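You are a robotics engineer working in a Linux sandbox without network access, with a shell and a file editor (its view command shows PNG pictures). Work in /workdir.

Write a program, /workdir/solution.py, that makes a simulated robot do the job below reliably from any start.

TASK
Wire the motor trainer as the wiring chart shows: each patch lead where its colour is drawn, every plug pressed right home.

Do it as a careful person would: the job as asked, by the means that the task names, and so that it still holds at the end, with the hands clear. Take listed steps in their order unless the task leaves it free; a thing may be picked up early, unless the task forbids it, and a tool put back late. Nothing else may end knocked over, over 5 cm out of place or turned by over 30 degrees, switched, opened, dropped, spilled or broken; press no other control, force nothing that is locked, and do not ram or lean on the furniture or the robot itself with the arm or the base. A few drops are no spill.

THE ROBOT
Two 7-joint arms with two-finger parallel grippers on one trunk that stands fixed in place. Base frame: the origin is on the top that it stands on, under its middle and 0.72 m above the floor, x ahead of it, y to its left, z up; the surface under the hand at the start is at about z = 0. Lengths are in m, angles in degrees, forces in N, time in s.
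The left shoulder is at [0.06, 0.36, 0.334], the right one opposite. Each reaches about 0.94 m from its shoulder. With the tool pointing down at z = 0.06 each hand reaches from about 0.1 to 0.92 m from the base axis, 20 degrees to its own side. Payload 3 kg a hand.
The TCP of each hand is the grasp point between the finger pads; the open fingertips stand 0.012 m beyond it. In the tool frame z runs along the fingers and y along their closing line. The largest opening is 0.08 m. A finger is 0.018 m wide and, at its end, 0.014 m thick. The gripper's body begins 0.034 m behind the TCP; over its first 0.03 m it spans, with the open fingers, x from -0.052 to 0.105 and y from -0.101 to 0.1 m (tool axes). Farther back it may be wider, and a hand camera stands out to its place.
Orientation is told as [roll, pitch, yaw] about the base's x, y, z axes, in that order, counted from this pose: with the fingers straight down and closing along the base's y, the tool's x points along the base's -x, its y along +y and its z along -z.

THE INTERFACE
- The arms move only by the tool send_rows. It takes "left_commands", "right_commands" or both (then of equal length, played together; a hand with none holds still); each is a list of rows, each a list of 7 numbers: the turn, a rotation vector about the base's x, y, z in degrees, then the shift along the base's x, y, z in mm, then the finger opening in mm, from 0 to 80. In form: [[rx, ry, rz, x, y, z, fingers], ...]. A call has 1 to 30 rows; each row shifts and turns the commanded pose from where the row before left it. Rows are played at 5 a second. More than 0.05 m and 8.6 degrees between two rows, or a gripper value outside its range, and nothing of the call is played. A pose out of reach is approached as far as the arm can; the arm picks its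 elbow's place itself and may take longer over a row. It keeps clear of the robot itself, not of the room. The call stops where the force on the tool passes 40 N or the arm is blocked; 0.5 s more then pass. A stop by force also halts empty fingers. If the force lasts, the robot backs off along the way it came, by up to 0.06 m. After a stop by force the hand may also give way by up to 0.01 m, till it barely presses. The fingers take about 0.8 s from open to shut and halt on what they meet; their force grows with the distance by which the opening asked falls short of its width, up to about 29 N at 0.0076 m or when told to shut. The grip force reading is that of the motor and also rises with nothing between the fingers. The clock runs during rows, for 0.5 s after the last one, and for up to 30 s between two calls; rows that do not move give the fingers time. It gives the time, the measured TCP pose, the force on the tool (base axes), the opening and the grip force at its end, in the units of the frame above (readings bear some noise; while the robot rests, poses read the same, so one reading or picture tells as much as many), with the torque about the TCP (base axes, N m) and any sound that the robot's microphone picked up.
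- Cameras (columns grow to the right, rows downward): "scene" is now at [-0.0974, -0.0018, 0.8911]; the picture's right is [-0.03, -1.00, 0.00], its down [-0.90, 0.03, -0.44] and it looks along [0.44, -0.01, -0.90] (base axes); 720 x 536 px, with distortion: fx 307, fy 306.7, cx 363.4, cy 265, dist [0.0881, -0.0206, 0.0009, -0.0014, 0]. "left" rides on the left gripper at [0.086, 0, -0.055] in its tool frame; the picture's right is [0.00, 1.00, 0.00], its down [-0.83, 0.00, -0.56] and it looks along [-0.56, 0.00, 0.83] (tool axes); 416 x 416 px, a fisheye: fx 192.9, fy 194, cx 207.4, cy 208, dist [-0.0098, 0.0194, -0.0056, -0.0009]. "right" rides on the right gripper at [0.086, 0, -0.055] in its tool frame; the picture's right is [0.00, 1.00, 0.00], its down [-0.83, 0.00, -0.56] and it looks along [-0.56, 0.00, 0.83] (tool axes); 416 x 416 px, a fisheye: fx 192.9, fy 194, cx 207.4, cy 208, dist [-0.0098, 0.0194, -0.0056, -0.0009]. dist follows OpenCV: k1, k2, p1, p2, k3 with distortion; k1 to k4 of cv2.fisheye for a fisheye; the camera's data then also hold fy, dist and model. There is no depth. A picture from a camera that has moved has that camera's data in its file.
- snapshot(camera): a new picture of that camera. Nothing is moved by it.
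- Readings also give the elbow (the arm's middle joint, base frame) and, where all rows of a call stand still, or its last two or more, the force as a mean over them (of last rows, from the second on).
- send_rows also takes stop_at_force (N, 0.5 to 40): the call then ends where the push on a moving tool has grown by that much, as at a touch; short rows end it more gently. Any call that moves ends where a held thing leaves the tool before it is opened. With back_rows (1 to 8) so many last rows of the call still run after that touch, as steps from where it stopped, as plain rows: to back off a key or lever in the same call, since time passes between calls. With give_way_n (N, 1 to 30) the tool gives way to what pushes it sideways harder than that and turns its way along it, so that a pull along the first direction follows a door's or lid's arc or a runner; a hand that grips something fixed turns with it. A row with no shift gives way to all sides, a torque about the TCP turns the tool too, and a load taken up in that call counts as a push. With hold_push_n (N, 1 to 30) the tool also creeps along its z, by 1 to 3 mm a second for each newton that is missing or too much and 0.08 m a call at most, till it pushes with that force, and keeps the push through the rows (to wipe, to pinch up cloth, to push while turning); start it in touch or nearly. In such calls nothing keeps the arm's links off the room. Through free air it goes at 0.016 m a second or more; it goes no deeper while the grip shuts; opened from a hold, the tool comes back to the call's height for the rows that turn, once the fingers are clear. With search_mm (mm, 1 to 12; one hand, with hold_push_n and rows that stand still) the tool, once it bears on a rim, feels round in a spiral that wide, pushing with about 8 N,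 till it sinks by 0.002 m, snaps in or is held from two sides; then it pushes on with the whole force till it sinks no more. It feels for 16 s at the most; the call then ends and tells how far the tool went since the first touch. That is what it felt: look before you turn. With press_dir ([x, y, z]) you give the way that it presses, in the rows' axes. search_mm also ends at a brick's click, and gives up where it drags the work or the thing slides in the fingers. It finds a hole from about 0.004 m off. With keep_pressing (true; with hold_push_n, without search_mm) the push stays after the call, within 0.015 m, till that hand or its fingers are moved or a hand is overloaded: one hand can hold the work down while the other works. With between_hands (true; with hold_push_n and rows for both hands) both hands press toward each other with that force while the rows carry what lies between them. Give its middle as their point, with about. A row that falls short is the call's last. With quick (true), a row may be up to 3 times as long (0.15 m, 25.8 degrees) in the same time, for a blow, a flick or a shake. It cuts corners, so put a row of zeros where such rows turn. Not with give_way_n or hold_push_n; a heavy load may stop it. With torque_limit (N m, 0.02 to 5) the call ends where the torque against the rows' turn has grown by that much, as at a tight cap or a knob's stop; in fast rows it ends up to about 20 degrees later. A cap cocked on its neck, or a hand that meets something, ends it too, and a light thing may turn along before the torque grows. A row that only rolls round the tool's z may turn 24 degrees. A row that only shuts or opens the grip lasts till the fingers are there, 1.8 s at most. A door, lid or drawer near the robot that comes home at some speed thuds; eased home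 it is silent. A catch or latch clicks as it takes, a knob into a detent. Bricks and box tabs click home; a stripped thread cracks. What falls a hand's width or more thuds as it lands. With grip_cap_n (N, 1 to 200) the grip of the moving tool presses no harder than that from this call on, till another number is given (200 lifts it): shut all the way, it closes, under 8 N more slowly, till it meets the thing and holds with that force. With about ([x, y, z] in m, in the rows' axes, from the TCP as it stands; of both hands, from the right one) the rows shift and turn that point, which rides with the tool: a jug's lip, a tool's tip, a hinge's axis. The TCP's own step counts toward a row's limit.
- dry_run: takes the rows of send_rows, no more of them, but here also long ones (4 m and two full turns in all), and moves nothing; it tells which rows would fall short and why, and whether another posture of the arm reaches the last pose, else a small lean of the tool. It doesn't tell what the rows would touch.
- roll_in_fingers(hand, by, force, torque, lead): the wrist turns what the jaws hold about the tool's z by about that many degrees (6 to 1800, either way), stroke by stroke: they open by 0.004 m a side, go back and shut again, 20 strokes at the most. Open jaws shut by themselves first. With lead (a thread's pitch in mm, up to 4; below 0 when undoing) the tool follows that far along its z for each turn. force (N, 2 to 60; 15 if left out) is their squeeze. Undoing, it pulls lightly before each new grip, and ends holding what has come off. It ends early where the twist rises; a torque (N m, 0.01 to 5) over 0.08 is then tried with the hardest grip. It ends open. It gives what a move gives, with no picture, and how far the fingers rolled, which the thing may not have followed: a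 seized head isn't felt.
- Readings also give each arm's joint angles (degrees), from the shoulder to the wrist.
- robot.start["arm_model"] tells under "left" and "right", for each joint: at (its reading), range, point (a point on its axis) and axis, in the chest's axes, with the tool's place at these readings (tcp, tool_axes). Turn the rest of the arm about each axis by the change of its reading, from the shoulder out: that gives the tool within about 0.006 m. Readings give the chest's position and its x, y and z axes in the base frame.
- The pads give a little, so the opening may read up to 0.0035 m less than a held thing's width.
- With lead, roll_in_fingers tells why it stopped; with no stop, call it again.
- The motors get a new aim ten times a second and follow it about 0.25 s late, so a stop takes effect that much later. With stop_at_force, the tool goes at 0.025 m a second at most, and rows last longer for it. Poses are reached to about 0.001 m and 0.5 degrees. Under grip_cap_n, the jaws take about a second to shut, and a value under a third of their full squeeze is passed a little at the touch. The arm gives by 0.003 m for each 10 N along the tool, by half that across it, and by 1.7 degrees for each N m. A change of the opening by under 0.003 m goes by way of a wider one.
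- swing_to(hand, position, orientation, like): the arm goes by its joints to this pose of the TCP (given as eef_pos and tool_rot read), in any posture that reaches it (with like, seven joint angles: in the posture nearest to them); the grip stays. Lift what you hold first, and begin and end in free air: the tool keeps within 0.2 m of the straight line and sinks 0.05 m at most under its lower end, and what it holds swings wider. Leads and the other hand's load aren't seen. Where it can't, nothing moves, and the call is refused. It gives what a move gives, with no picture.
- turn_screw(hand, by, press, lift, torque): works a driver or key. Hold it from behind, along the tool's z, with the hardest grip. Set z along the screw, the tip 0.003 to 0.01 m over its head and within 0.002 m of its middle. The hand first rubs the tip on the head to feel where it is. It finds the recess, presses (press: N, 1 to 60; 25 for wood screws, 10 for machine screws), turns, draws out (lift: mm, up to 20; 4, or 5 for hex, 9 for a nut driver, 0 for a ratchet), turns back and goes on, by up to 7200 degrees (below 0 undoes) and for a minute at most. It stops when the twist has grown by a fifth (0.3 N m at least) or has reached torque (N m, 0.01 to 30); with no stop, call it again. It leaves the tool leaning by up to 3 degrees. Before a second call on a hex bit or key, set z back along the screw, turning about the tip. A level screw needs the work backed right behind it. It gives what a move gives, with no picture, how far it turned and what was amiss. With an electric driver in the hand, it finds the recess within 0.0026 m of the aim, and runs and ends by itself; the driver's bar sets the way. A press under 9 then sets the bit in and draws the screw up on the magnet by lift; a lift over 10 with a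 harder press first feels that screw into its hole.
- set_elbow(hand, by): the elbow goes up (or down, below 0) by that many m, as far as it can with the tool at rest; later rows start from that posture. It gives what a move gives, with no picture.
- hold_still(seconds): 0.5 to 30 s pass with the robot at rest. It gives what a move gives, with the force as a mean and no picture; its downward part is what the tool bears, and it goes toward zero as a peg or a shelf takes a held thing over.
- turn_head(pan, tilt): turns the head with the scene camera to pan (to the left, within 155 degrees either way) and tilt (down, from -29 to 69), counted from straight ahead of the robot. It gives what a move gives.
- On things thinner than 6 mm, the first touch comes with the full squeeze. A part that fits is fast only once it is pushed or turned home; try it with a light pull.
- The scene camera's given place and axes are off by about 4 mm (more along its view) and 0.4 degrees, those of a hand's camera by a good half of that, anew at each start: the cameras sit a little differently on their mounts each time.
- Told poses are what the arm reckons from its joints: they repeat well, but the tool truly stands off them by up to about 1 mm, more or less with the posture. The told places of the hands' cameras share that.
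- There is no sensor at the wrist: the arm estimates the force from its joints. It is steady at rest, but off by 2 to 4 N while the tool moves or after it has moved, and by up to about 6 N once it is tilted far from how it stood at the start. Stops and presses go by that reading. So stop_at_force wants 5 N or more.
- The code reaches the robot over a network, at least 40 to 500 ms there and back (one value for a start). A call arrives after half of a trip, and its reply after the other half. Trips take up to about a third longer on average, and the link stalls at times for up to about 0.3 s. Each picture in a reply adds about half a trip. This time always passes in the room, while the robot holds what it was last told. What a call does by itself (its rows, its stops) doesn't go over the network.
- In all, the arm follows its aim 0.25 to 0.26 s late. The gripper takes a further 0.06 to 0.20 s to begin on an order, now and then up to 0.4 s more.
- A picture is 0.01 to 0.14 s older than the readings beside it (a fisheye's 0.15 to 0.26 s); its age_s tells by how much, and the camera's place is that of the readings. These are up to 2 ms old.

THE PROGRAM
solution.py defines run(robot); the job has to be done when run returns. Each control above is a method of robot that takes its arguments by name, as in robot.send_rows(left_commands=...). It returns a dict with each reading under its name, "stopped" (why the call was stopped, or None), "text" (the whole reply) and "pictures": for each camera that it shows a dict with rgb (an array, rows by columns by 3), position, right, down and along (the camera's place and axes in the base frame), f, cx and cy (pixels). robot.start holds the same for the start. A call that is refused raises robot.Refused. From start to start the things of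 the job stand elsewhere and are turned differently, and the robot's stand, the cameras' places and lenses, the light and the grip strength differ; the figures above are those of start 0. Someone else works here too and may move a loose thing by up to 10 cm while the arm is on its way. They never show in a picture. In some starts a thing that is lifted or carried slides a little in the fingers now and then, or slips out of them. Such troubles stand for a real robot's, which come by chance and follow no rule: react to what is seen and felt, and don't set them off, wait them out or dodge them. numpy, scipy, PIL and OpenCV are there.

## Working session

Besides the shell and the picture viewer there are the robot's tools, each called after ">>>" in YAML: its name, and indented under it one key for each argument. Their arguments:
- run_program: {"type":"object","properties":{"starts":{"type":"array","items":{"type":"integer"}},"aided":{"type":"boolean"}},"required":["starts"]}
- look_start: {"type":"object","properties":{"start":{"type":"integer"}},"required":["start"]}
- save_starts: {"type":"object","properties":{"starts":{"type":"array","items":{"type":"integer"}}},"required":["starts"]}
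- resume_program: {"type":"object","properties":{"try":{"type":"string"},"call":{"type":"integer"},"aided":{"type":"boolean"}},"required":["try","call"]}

Start 0 reads:
clock: 0.0
left_eef_pos: [0.5517, 0.3346, 0.2573]
left_tool_rot: [0.0, 0.0, 0.0]
left_ft_force: [0.0, 0.0, 0.0]
left_moment: [0.0, 0.0, 0.0]
left_finger_gap: 0.0799
left_grasp_force: 0.1
left_joint angles: [0.9, -3.9, 2.1, 135.1, 0.2, 48.8, 2.8]
left_elbow: [0.1211, 0.3559, 0.6551]
right_eef_pos: [0.6225, -0.196, 0.2906]
right_tool_rot: [0.0, 0.1, 0.1]
right_ft_force: [0.0, 0.0, 0.0]
right_moment: [0.0, 0.0, 0.0]
right_finger_gap: 0.0799
right_grasp_force: 0.0
right_joint angles: [10.4, 8.8, 6.1, 113.6, -1.1, 57.7, 16.9]
right_elbow: [0.1861, -0.3281, 0.634]
chest position: [-0.0002, -0.0001, 0.3341]
chest axes: [[1.0, 0.0, 0.0], [0.0, 1.0, 0.0], [0.0, 0.0, 1.0]]
head pan, tilt: [-1.7, 63.9]
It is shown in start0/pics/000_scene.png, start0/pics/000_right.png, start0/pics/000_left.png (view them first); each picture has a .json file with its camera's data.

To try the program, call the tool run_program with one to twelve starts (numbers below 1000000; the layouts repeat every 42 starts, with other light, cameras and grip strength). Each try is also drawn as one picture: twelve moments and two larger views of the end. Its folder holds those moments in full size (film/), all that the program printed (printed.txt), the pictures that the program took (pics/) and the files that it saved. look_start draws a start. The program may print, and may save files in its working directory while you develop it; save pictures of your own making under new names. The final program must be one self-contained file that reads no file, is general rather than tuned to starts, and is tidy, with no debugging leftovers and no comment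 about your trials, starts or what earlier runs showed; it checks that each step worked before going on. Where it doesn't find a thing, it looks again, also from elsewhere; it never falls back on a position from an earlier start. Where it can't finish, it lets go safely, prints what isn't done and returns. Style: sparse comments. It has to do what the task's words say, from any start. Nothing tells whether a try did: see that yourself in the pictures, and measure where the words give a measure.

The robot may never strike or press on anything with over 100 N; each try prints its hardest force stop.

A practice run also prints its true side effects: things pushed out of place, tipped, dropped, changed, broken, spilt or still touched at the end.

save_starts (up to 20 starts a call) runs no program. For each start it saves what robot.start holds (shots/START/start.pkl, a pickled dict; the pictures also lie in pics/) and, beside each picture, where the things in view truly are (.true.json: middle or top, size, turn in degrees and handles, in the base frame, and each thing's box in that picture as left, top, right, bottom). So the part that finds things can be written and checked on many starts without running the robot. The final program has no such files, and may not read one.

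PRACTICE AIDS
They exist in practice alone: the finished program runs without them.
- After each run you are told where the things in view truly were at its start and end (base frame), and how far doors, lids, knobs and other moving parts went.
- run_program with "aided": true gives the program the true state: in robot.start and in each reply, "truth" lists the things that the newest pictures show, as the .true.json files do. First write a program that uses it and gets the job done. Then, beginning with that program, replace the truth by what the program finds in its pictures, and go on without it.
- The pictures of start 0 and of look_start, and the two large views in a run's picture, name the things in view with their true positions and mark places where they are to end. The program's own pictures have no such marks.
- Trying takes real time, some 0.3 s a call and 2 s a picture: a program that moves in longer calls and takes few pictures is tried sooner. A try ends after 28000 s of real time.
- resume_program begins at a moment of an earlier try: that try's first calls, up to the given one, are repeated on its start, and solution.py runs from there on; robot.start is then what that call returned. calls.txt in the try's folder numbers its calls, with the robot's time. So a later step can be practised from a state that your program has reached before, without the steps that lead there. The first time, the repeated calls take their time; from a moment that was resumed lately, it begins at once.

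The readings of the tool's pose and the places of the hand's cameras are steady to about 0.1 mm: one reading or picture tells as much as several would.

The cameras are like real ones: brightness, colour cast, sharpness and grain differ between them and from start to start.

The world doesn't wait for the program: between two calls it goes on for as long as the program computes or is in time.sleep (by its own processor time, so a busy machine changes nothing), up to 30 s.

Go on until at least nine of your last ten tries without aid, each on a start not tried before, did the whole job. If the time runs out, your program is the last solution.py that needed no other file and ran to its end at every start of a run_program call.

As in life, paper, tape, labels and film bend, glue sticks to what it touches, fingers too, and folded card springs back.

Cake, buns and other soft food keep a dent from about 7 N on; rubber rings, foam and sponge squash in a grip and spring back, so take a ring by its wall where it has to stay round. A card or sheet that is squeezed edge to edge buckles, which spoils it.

```bash
cd /workdir; ls -laR . | head -50; cat start0/pics/*.json; nproc; free -g; python3 -V; pip list 2>/dev/null
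```

```text
.:
total 16
drwxr-xr-x  4 agent agent 4096 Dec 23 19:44 .
drwxr-xr-x 22 root  root  4096 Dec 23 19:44 ..
drwxr-xr-x  2 agent agent 4096 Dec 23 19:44 pics
drwxr-xr-x  3 agent agent 4096 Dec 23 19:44 start0

./pics:
total 8
drwxr-xr-x 2 agent agent 4096 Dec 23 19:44 .
drwxr-xr-x 4 agent agent 4096 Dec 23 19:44 ..

./start0:
total 12
drwxr-xr-x 3 agent agent 4096 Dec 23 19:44 .
drwxr-xr-x 4 agent agent 4096 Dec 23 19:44 ..
drwxr-xr-x 2 agent agent 4096 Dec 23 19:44 pics

./start0/pics:
total 896
drwxr-xr-x 2 agent agent   4096 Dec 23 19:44 .
drwxr-xr-x 3 agent agent   4096 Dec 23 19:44 ..
-rw-r--r-- 1 agent agent    271 Jan  1  1970 000_left.json
-rw-r--r-- 1 agent agent 199103 Jan  1  1970 000_left.png
-rw-r--r-- 1 agent agent    273 Jan  1  1970 000_right.json
-rw-r--r-- 1 agent agent 218982 Jan  1  1970 000_right.png
-rw-r--r-- 1 agent agent    280 Jan  1  1970 000_scene.json
-rw-r--r-- 1 agent agent 475005 Jan  1  1970 000_scene.png
{"position": [0.4664, 0.3359, 0.3115], "right": [-0.0006, 1.0, 0.0003], "down": [0.827, 0.0004, 0.5623], "along": [0.5623, 0.0006, -0.827], "f": 192.9, "cx": 207.4, "cy": 208.0, "fy": 194.0, "dist": [-0.0098, 0.0194, -0.0056, -0.0009], "model": "fisheye", "age_s": 0.178}{"position": [0.5364, -0.1963, 0.3455], "right": [-0.0021, 1.0, -0.0007], "down": [0.828, 0.0021, 0.5607], "along": [0.5607, 0.0006, -0.828], "f": 192.9, "cx": 207.4, "cy": 208.0, "fy": 194.0, "dist": [-0.0098, 0.0194, -0.0056, -0.0009], "model": "fisheye", "age_s": 0.185}{"position": [-0.0974, -0.0018, 0.8911], "right": [-0.0291, -0.9996, 0.0], "down": [-0.8973, 0.0261, -0.4407], "along": [0.4405, -0.0128, -0.8977], "f": 307.0, "cx": 363.4, "cy": 265.0, "fy": 306.7, "dist": [0.0881, -0.0206, 0.0009, -0.0014, 0], "model": "radial", "age_s": 0.046}2
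               total        used        free      shared  buff/cache   available
Mem:               3           0           3           0           0           3
Swap:              0           0           0
Python 3.13.15
```

View /workdir/start0/pics/000_scene.png

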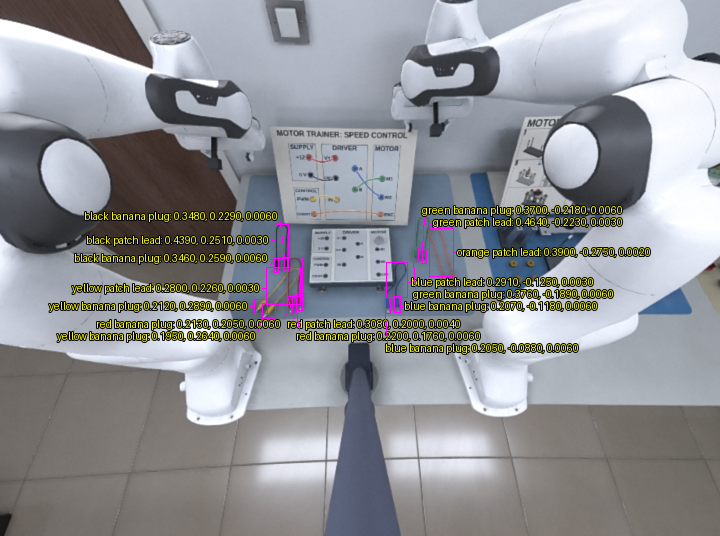

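View /workdir/start0/pics/000_right.png

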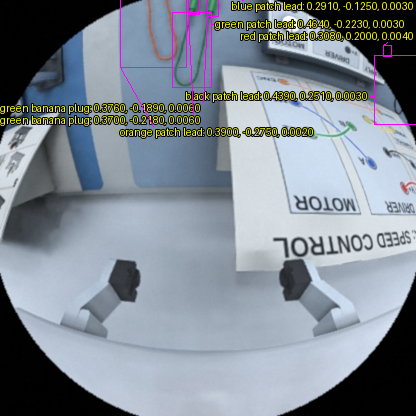

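View /workdir/start0/pics/000_left.png

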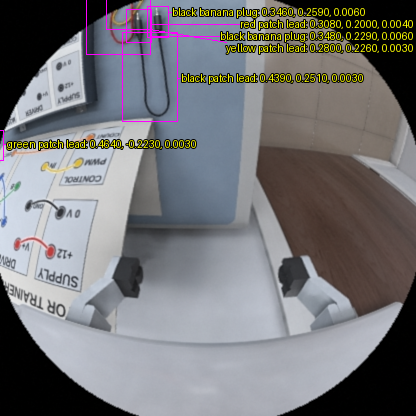

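>>> save_starts:
  starts: [0,1,2,3,4,5,6,7,8,9,10,11,12,13,14,15,16,17,18,19]

```text
shots/0: start.pkl, pics/000_scene.true.json, pics/000_right.true.json, pics/000_left.true.json
shots/1: start.pkl, pics/000_scene.true.json, pics/000_right.true.json, pics/000_left.true.json
shots/2: start.pkl, pics/000_scene.true.json, pics/000_right.true.json, pics/000_left.true.json
shots/3: start.pkl, pics/000_scene.true.json, pics/000_right.true.json, pics/000_left.true.json
shots/4: start.pkl, pics/000_scene.true.json, pics/000_right.true.json, pics/000_left.true.json
shots/5: start.pkl, pics/000_scene.true.json, pics/000_right.true.json, pics/000_left.true.json
shots/6: start.pkl, pics/000_scene.true.json, pics/000_right.true.json, pics/000_left.true.json
shots/7: start.pkl, pics/000_scene.true.json, pics/000_right.true.json, pics/000_left.true.json
shots/8: start.pkl, pics/000_scene.true.json, pics/000_right.true.json, pics/000_left.true.json
shots/9: start.pkl, pics/000_scene.true.json, pics/000_right.true.json, pics/000_left.true.json
shots/10: start.pkl, pics/000_scene.true.json, pics/000_right.true.json, pics/000_left.true.json
shots/11: start.pkl, pics/000_scene.true.json, pics/000_right.true.json, pics/000_left.true.json
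shots/12: start.pkl, pics/000_scene.true.json, pics/000_right.true.json, pics/000_left.true.json
shots/13: start.pkl, pics/000_scene.true.json, pics/000_right.true.json, pics/000_left.true.json
shots/14: start.pkl, pics/000_scene.true.json, pics/000_right.true.json, pics/000_left.true.json
shots/15: start.pkl, pics/000_scene.true.json, pics/000_right.true.json, pics/000_left.true.json
shots/16: start.pkl, pics/000_scene.true.json, pics/000_right.true.json, pics/000_left.true.json
shots/17: start.pkl, pics/000_scene.true.json, pics/000_right.true.json, pics/000_left.true.json
shots/18: start.pkl, pics/000_scene.true.json, pics/000_right.true.json, pics/000_left.true.json
shots/19: start.pkl, pics/000_scene.true.json, pics/000_right.true.json, pics/000_left.true.json
```

>>> look_start:
  start: 1

```text
clock: 0.0
left_eef_pos: [0.5532, 0.3643, 0.3264]
left_tool_rot: [0.0, 0.1, 0.1]
left_ft_force: [0.0, 0.0, 0.0]
left_moment: [0.0, 0.0, 0.0]
left_finger_gap: 0.0801
left_grasp_force: 0.1
left_joint angles: [-0.5, -8.8, 0.0, 129.5, 0.0, 59.4, -0.4]
left_elbow: [0.093, 0.3598, 0.659]
right_eef_pos: [0.5247, -0.1757, 0.271]
right_tool_rot: [0.0, 0.0, 0.0]
right_ft_force: [0.0, 0.0, 0.0]
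right_moment: [0.0, 0.0, 0.0]
right_finger_gap: 0.0801
right_grasp_force: 0.1
right_joint angles: [3.0, -4.0, 18.5, 132.7, 1.6, 51.2, 20.4]
right_elbow: [0.114, -0.3309, 0.6552]
chest position: [-0.0001, -0.0001, 0.334]
chest axes: [[1.0, 0.0, 0.0], [0.0, 1.0, 0.0], [0.0, 0.0, 1.0]]
head pan, tilt: [4.0, 66.8]
pictures: runs/002_start1/pics/000_scene.png, runs/002_start1/pics/000_right.png, runs/002_start1/pics/000_left.png
```

>>> save_starts:
  starts: [20,21,22,23,24,25,26,27,28,29,30,31,32,33,34,35,36,37,38,39]

```text
shots/20: start.pkl, pics/000_scene.true.json, pics/000_right.true.json, pics/000_left.true.json
shots/21: start.pkl, pics/000_scene.true.json, pics/000_right.true.json, pics/000_left.true.json
shots/22: start.pkl, pics/000_scene.true.json, pics/000_right.true.json, pics/000_left.true.json
shots/23: start.pkl, pics/000_scene.true.json, pics/000_right.true.json, pics/000_left.true.json
shots/24: start.pkl, pics/000_scene.true.json, pics/000_right.true.json, pics/000_left.true.json
shots/25: start.pkl, pics/000_scene.true.json, pics/000_right.true.json, pics/000_left.true.json
shots/26: start.pkl, pics/000_scene.true.json, pics/000_right.true.json, pics/000_left.true.json
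shots/27: start.pkl, pics/000_scene.true.json, pics/000_right.true.json, pics/000_left.true.json
shots/28: start.pkl, pics/000_scene.true.json, pics/000_right.true.json, pics/000_left.true.json
shots/29: start.pkl, pics/000_scene.true.json, pics/000_right.true.json, pics/000_left.true.json
shots/30: start.pkl, pics/000_scene.true.json, pics/000_right.true.json, pics/000_left.true.json
shots/31: start.pkl, pics/000_scene.true.json, pics/000_right.true.json, pics/000_left.true.json
shots/32: start.pkl, pics/000_scene.true.json, pics/000_right.true.json, pics/000_left.true.json
shots/33: start.pkl, pics/000_scene.true.json, pics/000_right.true.json, pics/000_left.true.json
shots/34: start.pkl, pics/000_scene.true.json, pics/000_right.true.json, pics/000_left.true.json
shots/35: start.pkl, pics/000_scene.true.json, pics/000_right.true.json, pics/000_left.true.json
shots/36: start.pkl, pics/000_scene.true.json, pics/000_right.true.json, pics/000_left.true.json
shots/37: start.pkl, pics/000_scene.true.json, pics/000_right.true.json, pics/000_left.true.json
shots/38: start.pkl, pics/000_scene.true.json, pics/000_right.true.json, pics/000_left.true.json
shots/39: start.pkl, pics/000_scene.true.json, pics/000_right.true.json, pics/000_left.true.json
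```

View /workdir/runs/002_start1/pics/000_scene.png

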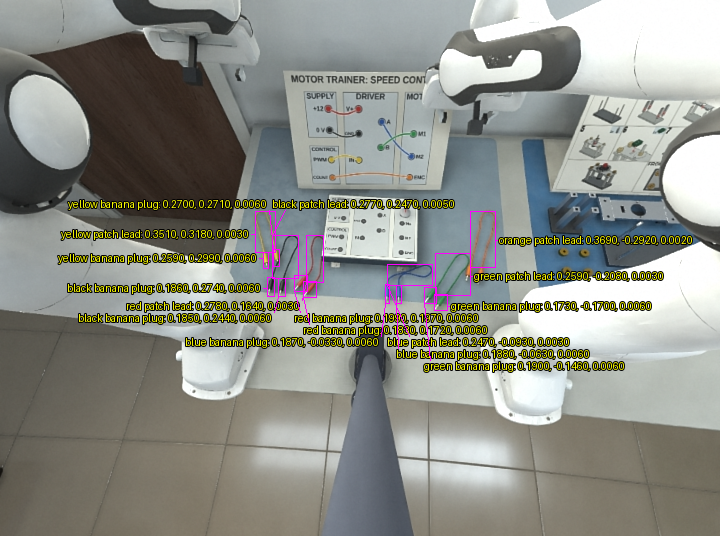

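```bash
cd /workdir; mkdir -p v; cat > mont.py <<'E'
import cv2,numpy as np,sys
for k in range(4):
    ims=[]
    for s in range(k*10,k*10+10):
        im=cv2.imread(f'shots/{s}/pics/000_scene.png')[50:370,190:540]
        im=cv2.resize(im,None,fx=1.4,fy=1.4,interpolation=cv2.INTER_CUBIC)
        cv2.putText(im,str(s),(5,25),0,0.9,(0,0,255),2)
        ims.append(im)
    ims+= [ims[0]*0]*2
    cv2.imwrite(f'v/m{k}.png',np.vstack([np.hstack(ims[i*4:i*4+4]) for i in range(3)]))
E
python3 mont.py; python3 -c "
import cv2
im=cv2.imread('shots/0/pics/000_scene.png')[110:330,240:470]
cv2.imwrite('v/a.png',cv2.resize(im,None,fx=5,fy=5,interpolation=cv2.INTER_CUBIC))"
```

```text
(no output)
```

View /workdir/v/a.png

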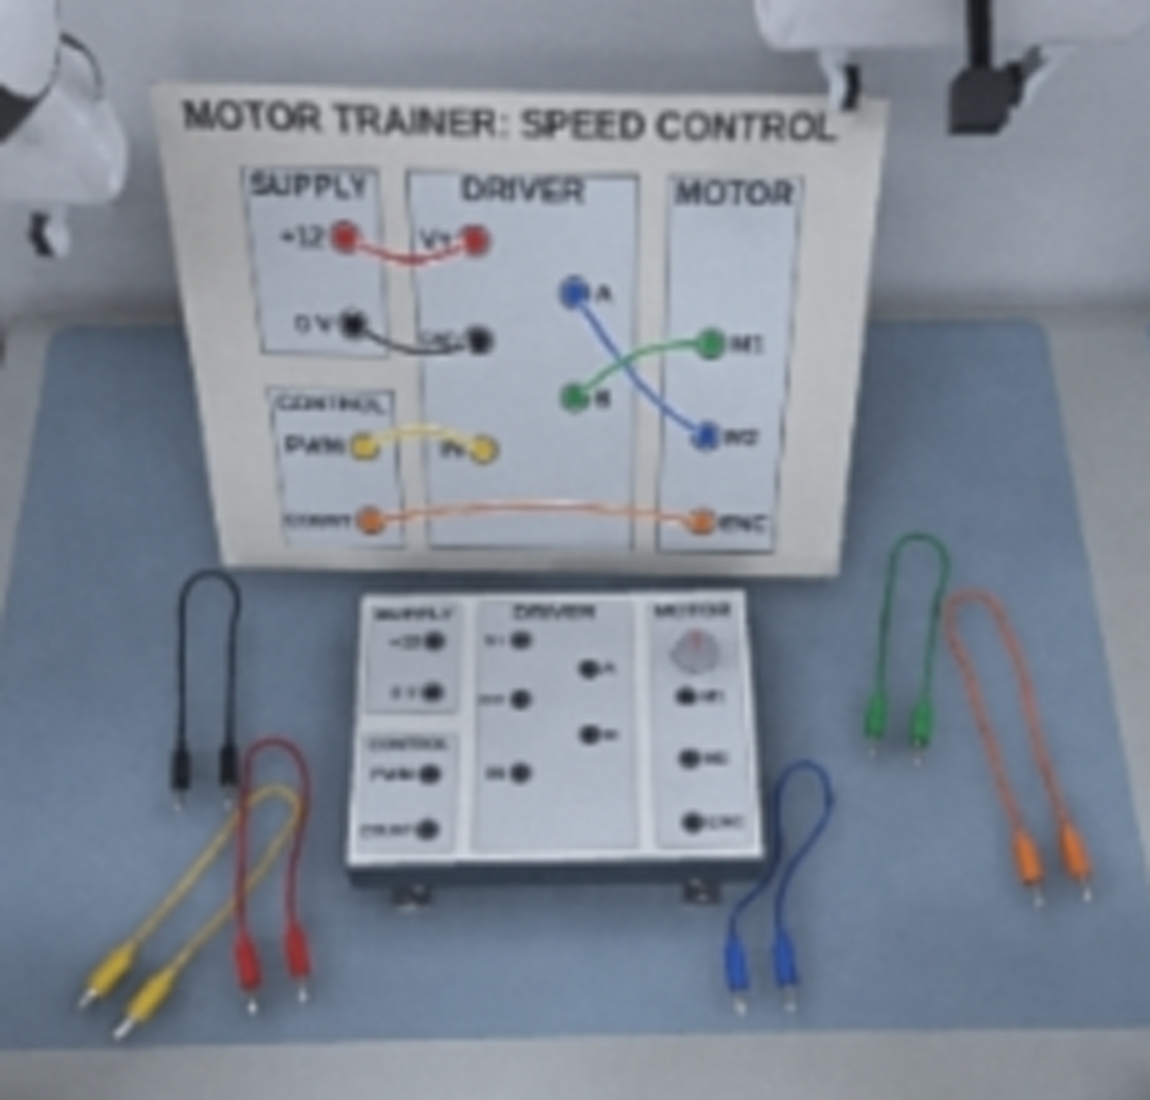

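View /workdir/v/m0.png

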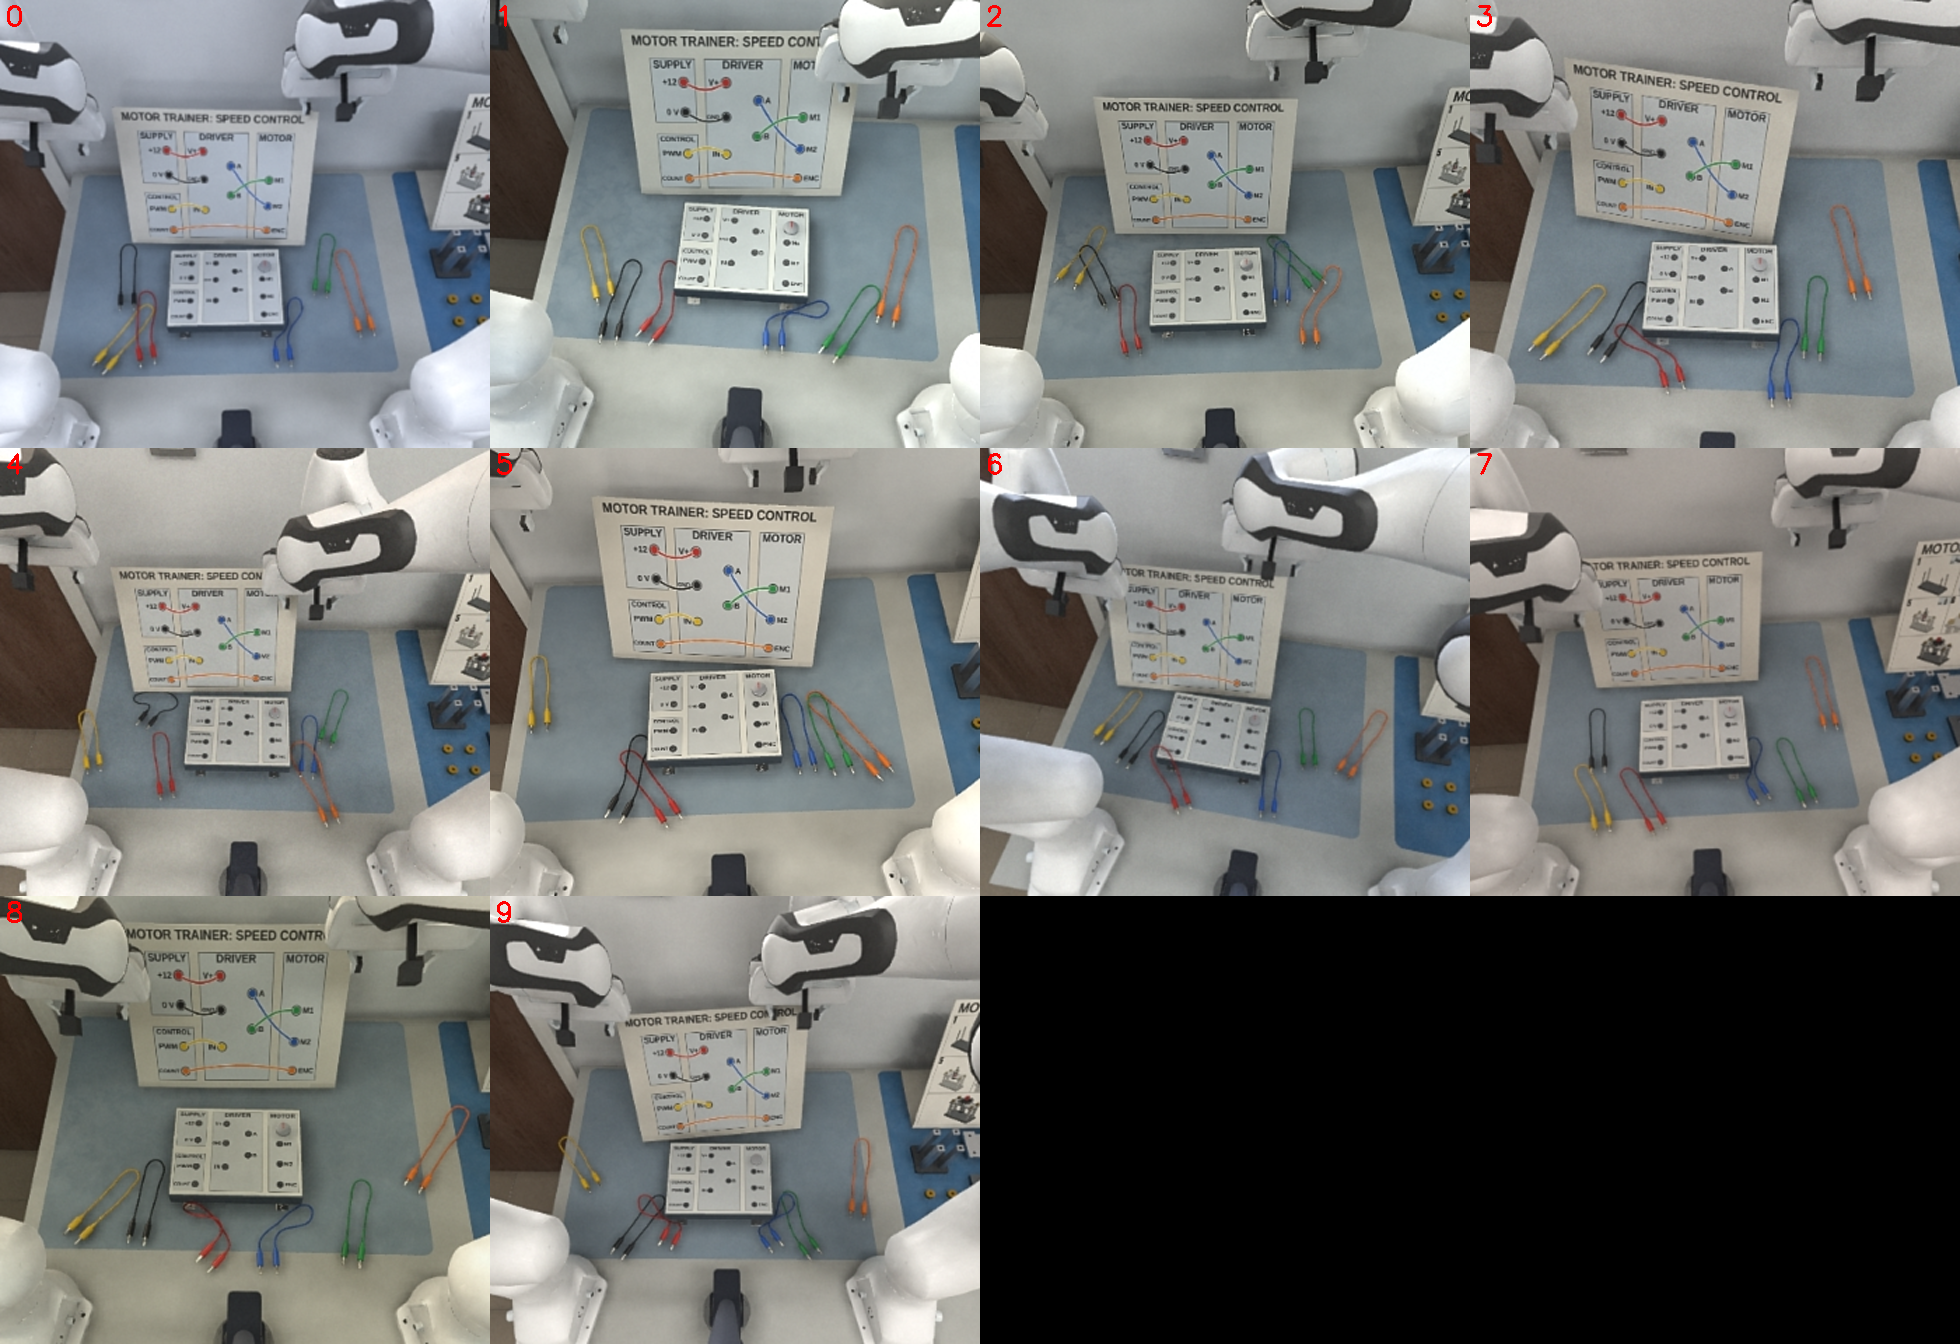

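View /workdir/v/m1.png

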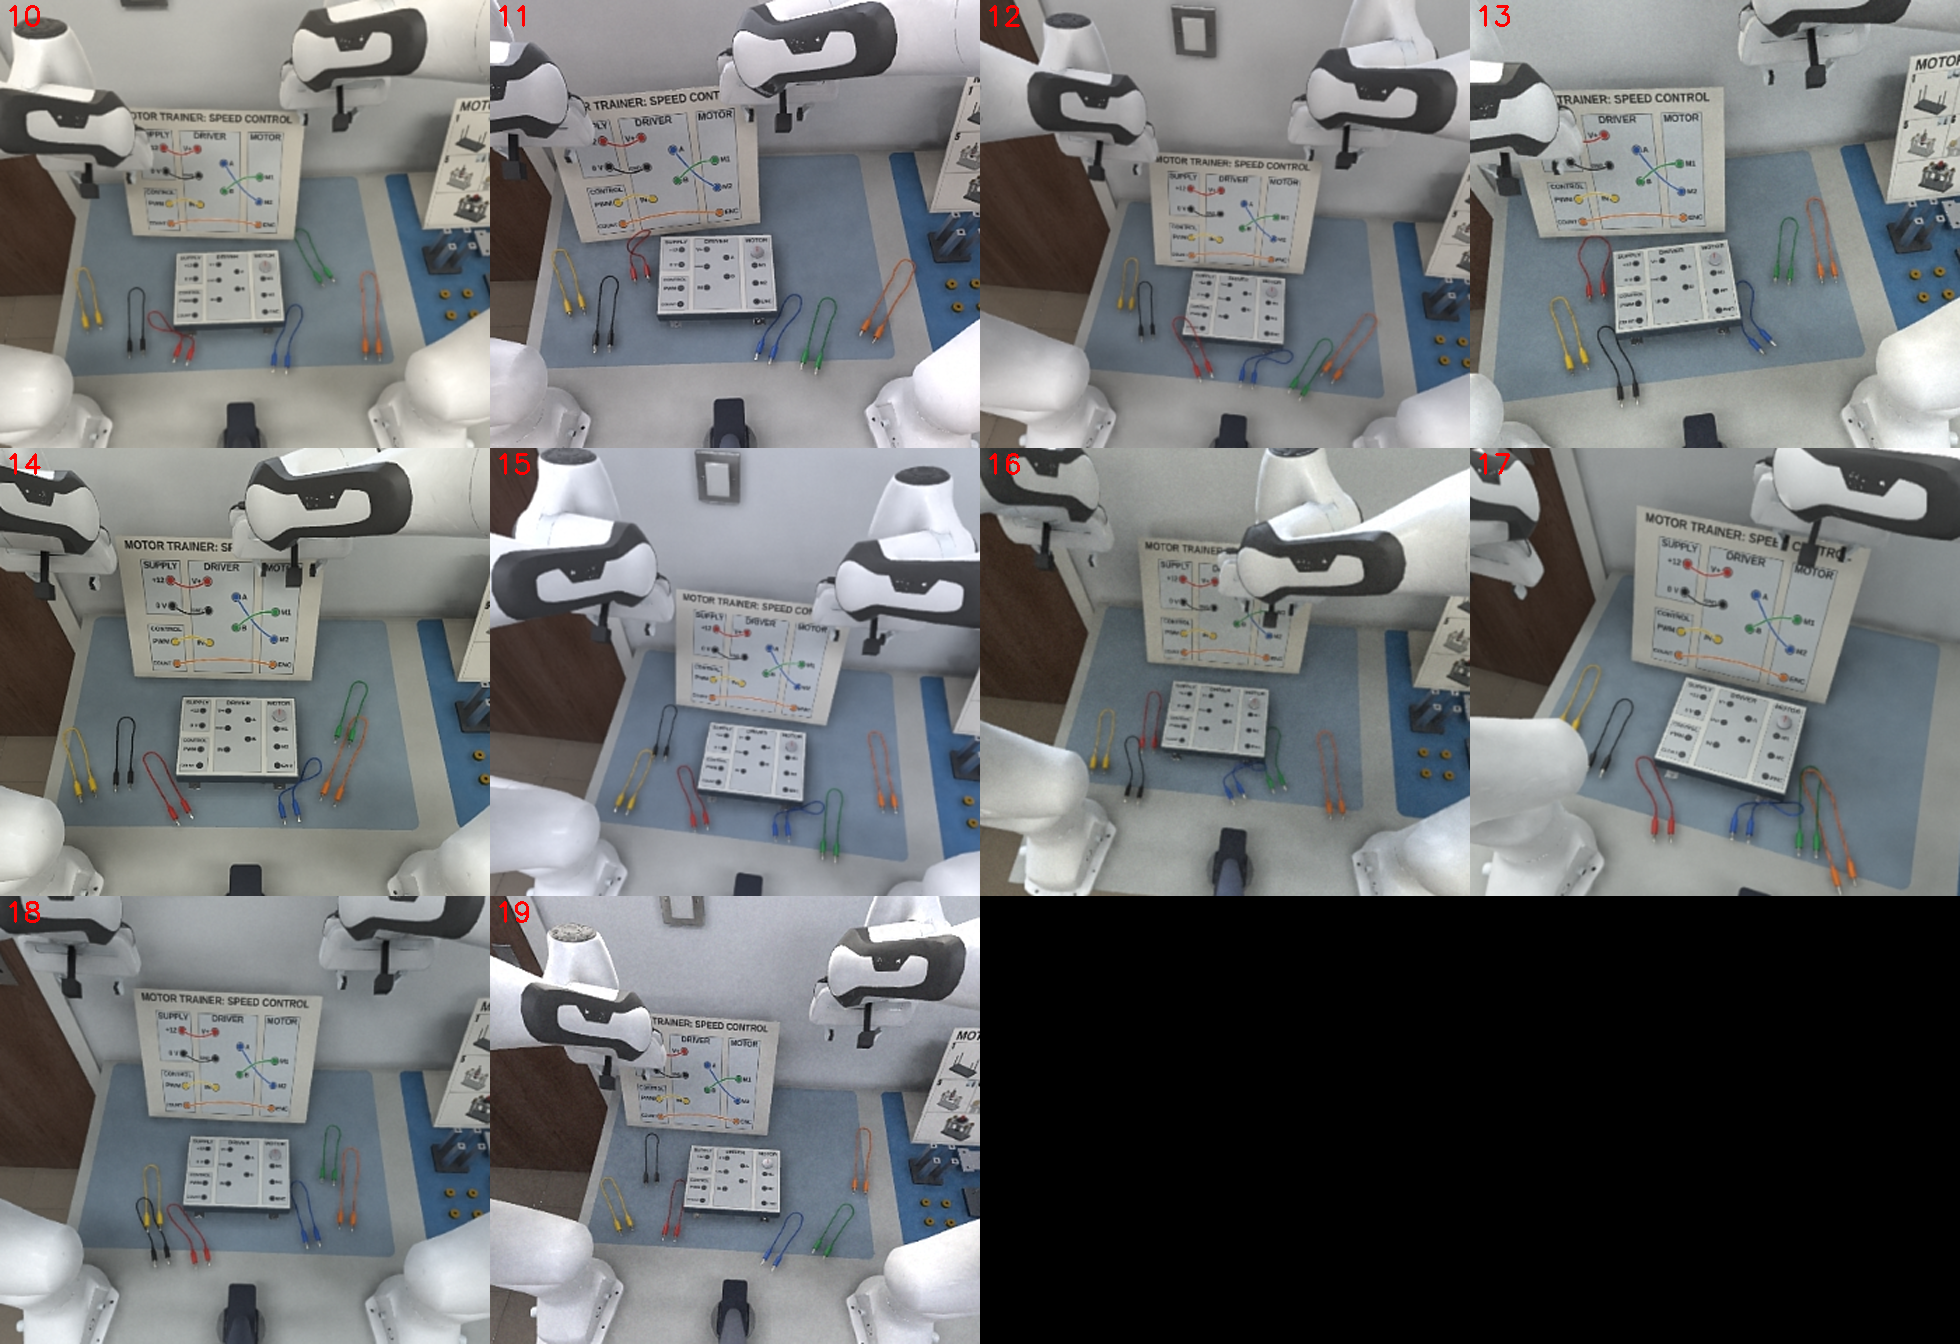

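View /workdir/v/m2.png

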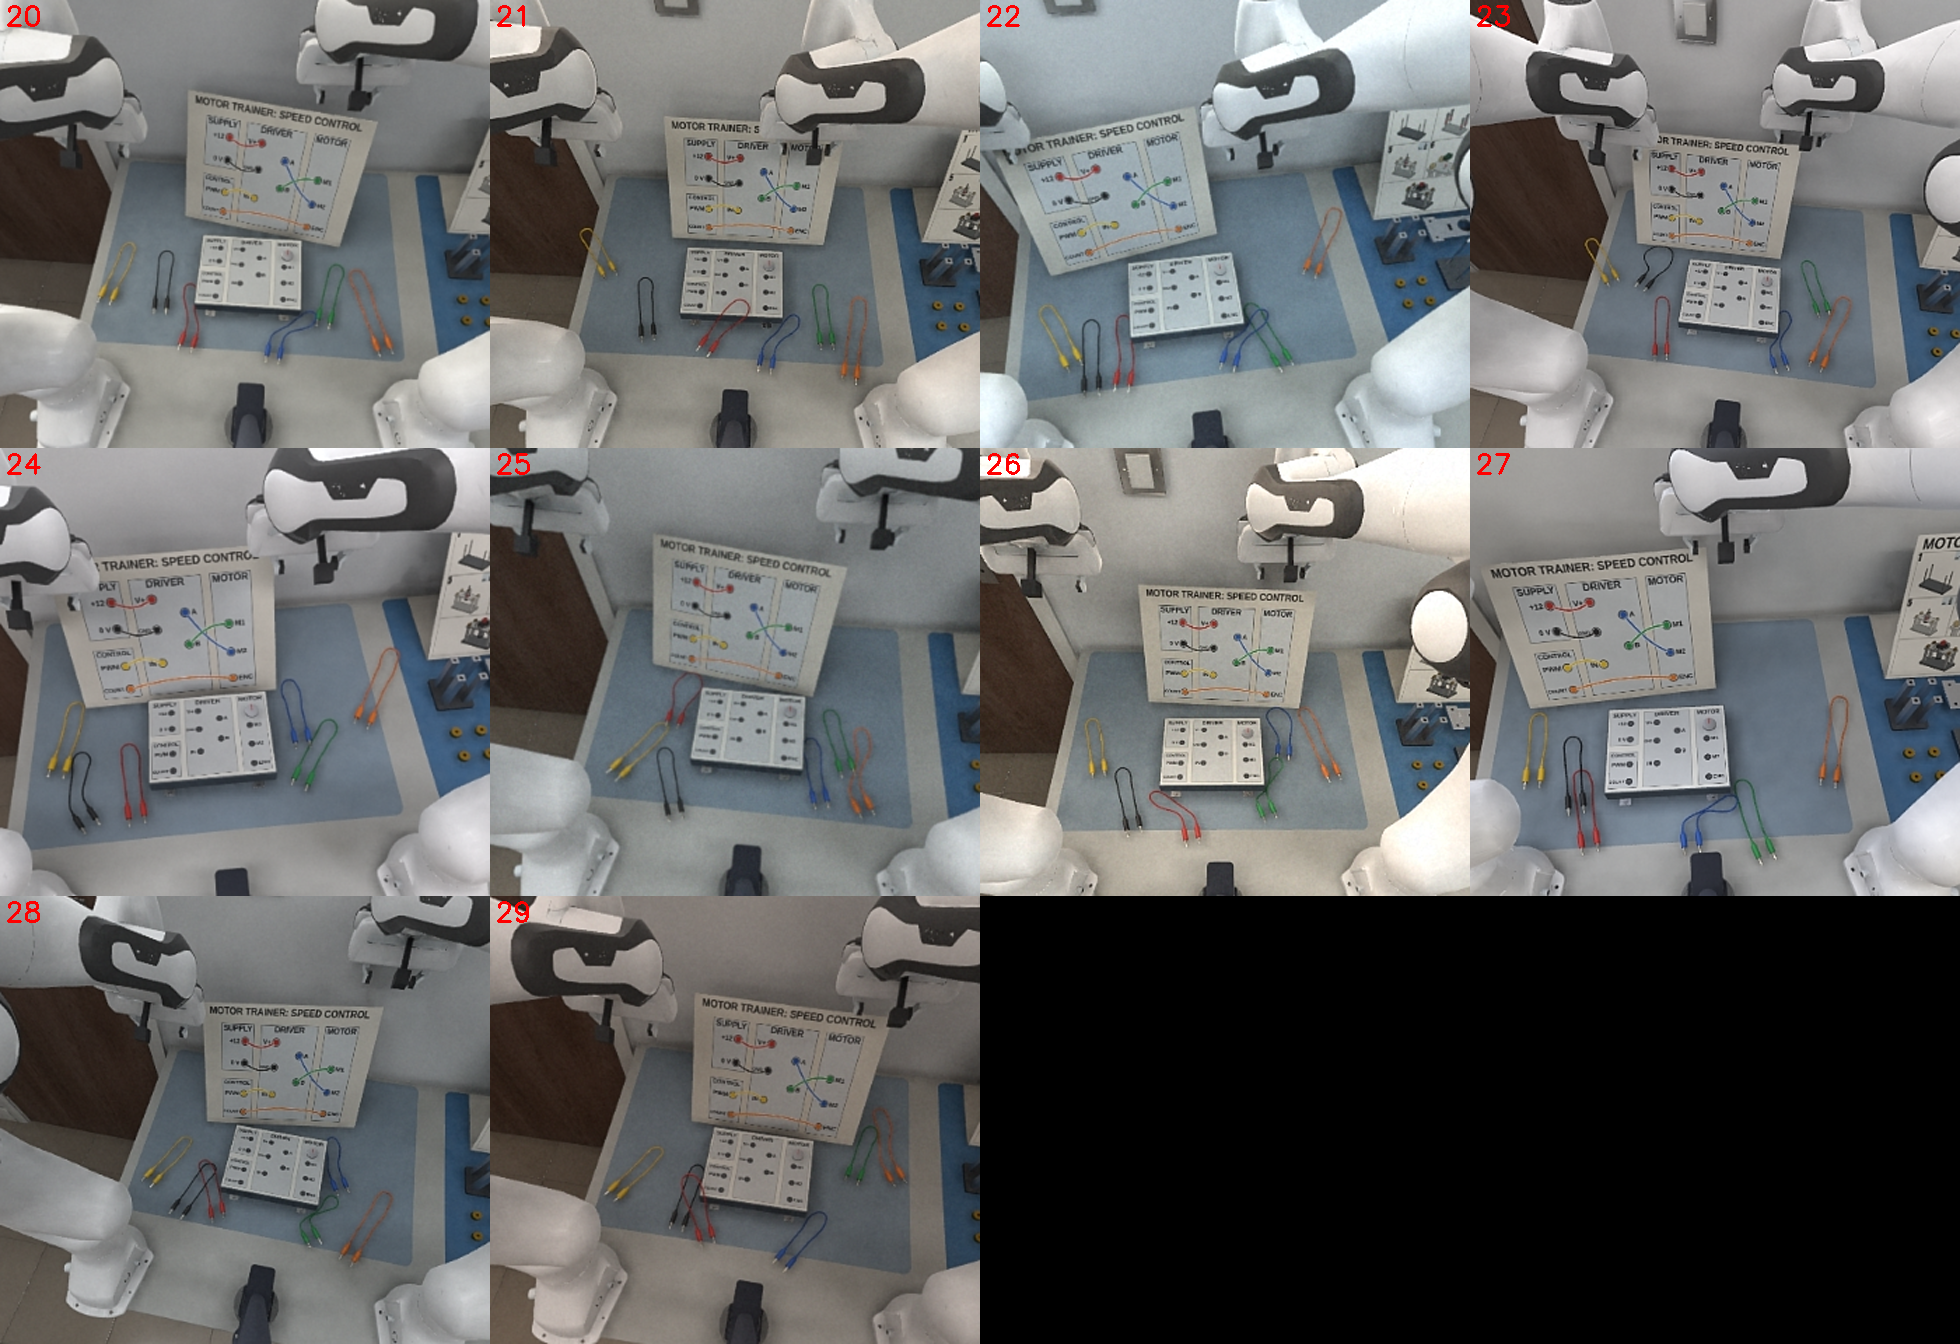

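View /workdir/v/m3.png

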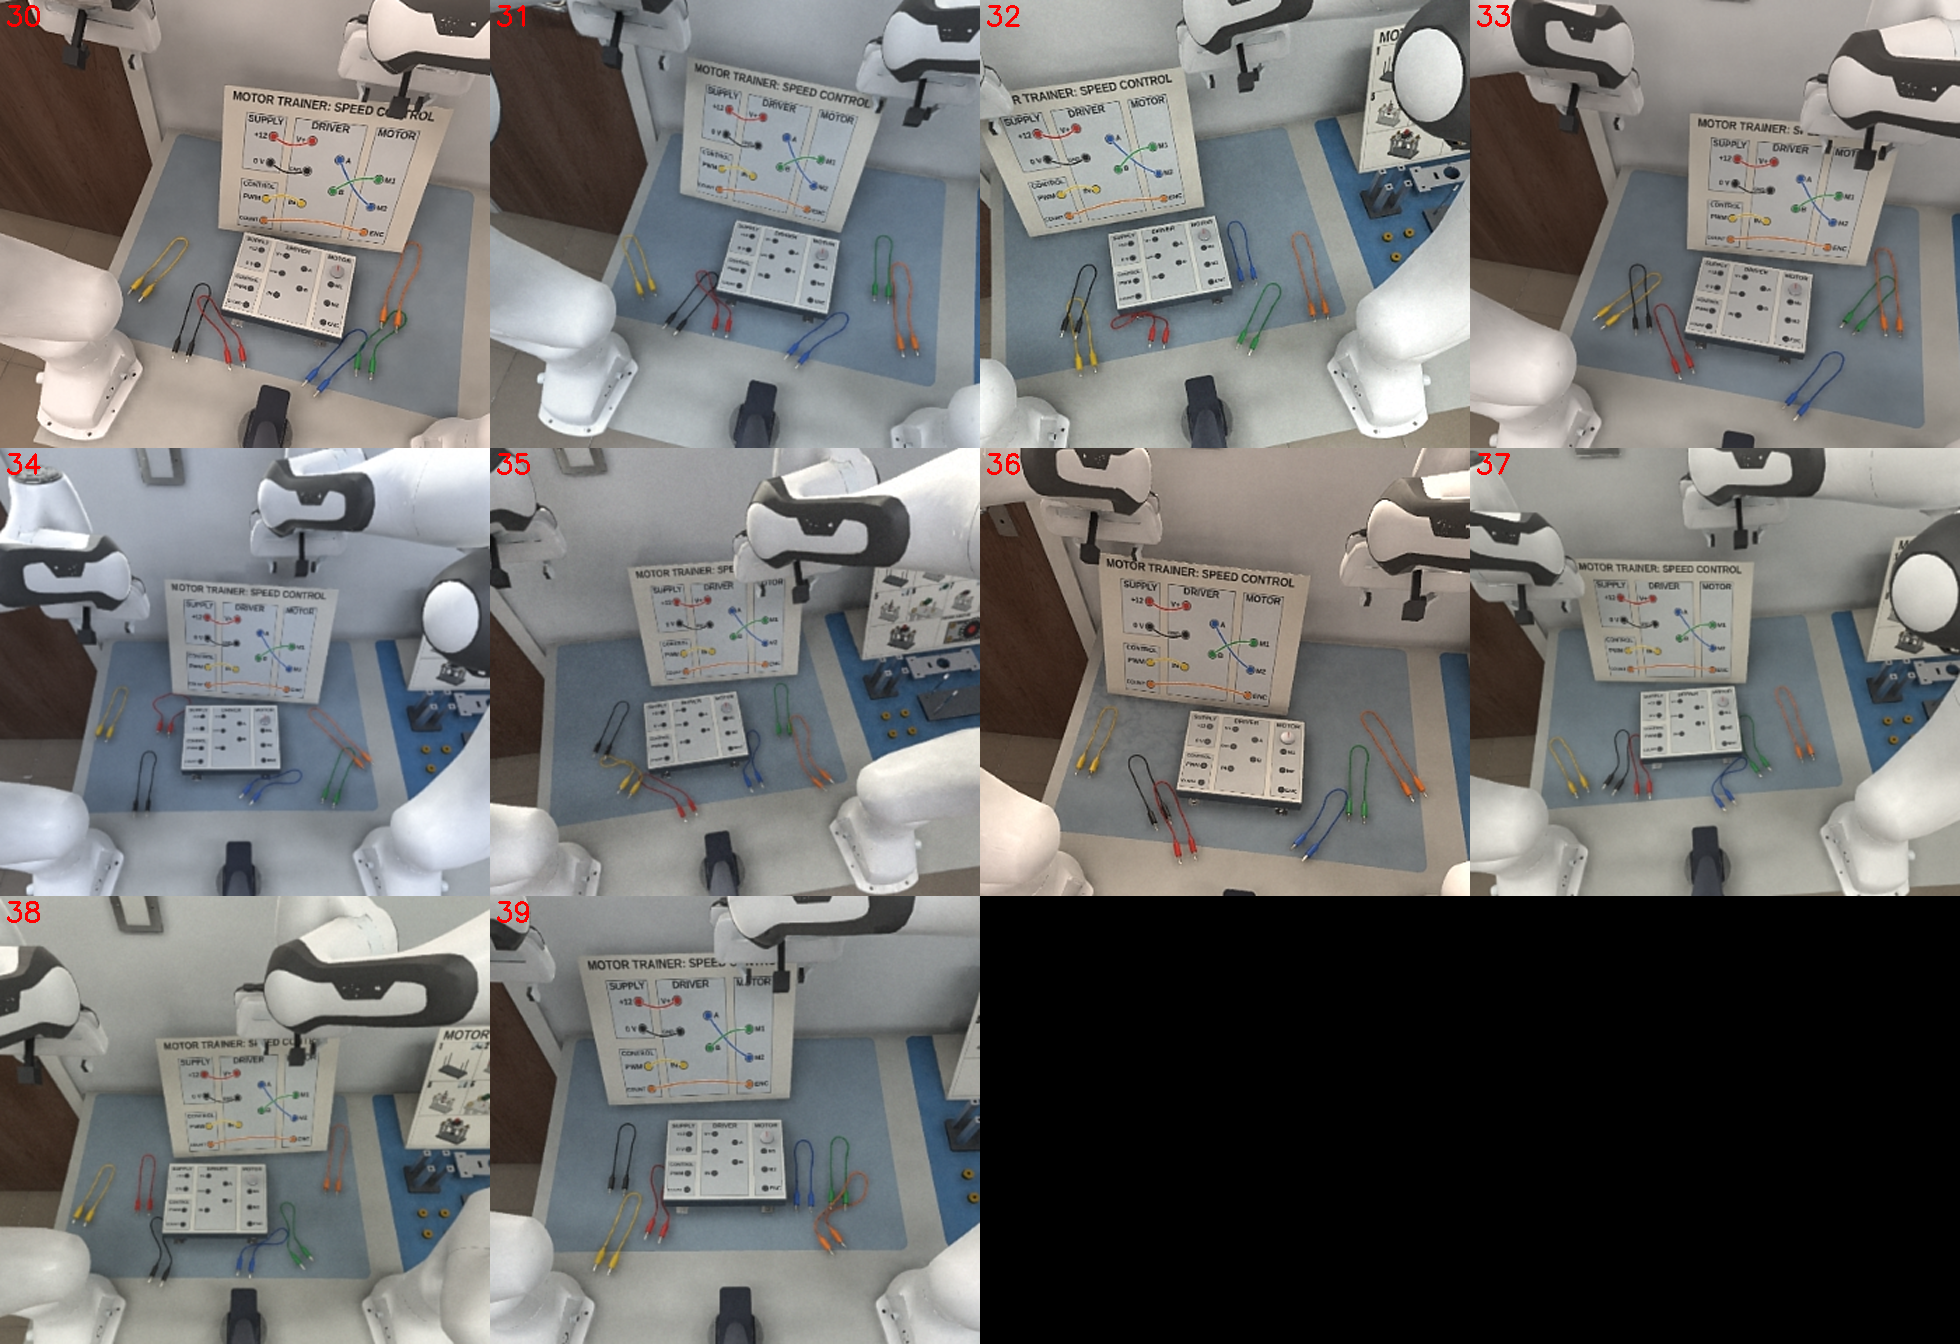

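```bash
cd /workdir; python3 -c "
import json,glob,collections
c=collections.Counter()
for s in range(40):
  for f in glob.glob(f'shots/{s}/pics/*.true.json'):
    for t in json.load(open(f))['things']:
        c[t['name']]+=1
        if 'lead' not in t['name'] and 'plug' not in t['name']: print(s,t)
print(c)
import numpy as np
for col in 'red black yellow blue green orange'.split():
  P=[]
  for s in range(40):
    for t in json.load(open(f'shots/{s}/pics/000_scene.true.json'))['things']:
        if t['name']==col+' banana plug': P.append(t['centre']+[t['yaw'],t['tilt']])
  P=np.array(P); print(col,len(P),P.min(0),P.max(0))
"
```

```text
Counter({'red banana plug': 240, 'black banana plug': 240, 'yellow banana plug': 240, 'blue banana plug': 240, 'green banana plug': 240, 'red patch lead': 120, 'black patch lead': 120, 'yellow patch lead': 120, 'blue patch lead': 120, 'green patch lead': 120, 'orange patch lead': 120})
red 80 [ 1.28e-01  4.90e-02  6.00e-03 -1.29e+02  9.00e+01] [ 4.07e-01  2.72e-01  6.00e-03 -5.70e+01  9.00e+01]
black 80 [ 1.20e-01  1.17e-01  6.00e-03 -1.23e+02  8.70e+01] [ 4.11e-01  3.68e-01  6.00e-03 -5.80e+01  9.00e+01]
yellow 80 [ 1.44e-01  1.90e-01  6.00e-03 -1.27e+02  8.60e+01] [ 4.19e-01  4.59e-01  6.00e-03 -5.30e+01  9.00e+01]
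blue 80 [ 1.17e-01 -1.88e-01  6.00e-03 -1.29e+02  9.00e+01] [ 3.78e-01  6.80e-02  6.00e-03 -5.60e+01  9.00e+01]
green 80 [ 8.80e-02 -2.47e-01  6.00e-03 -1.28e+02  8.80e+01] [ 4.05e-01 -5.30e-02  6.00e-03 -5.10e+01  9.00e+01]Traceback (most recent call last):
  File "<string>", line 16, in <module>
    P=np.array(P); print(col,len(P),P.min(0),P.max(0))
                                    ~~~~~^^^
    return umr_minimum(a, axis, None, out, keepdims, initial, where)
ValueError: zero-size array to reduction operation minimum which has no identity
```

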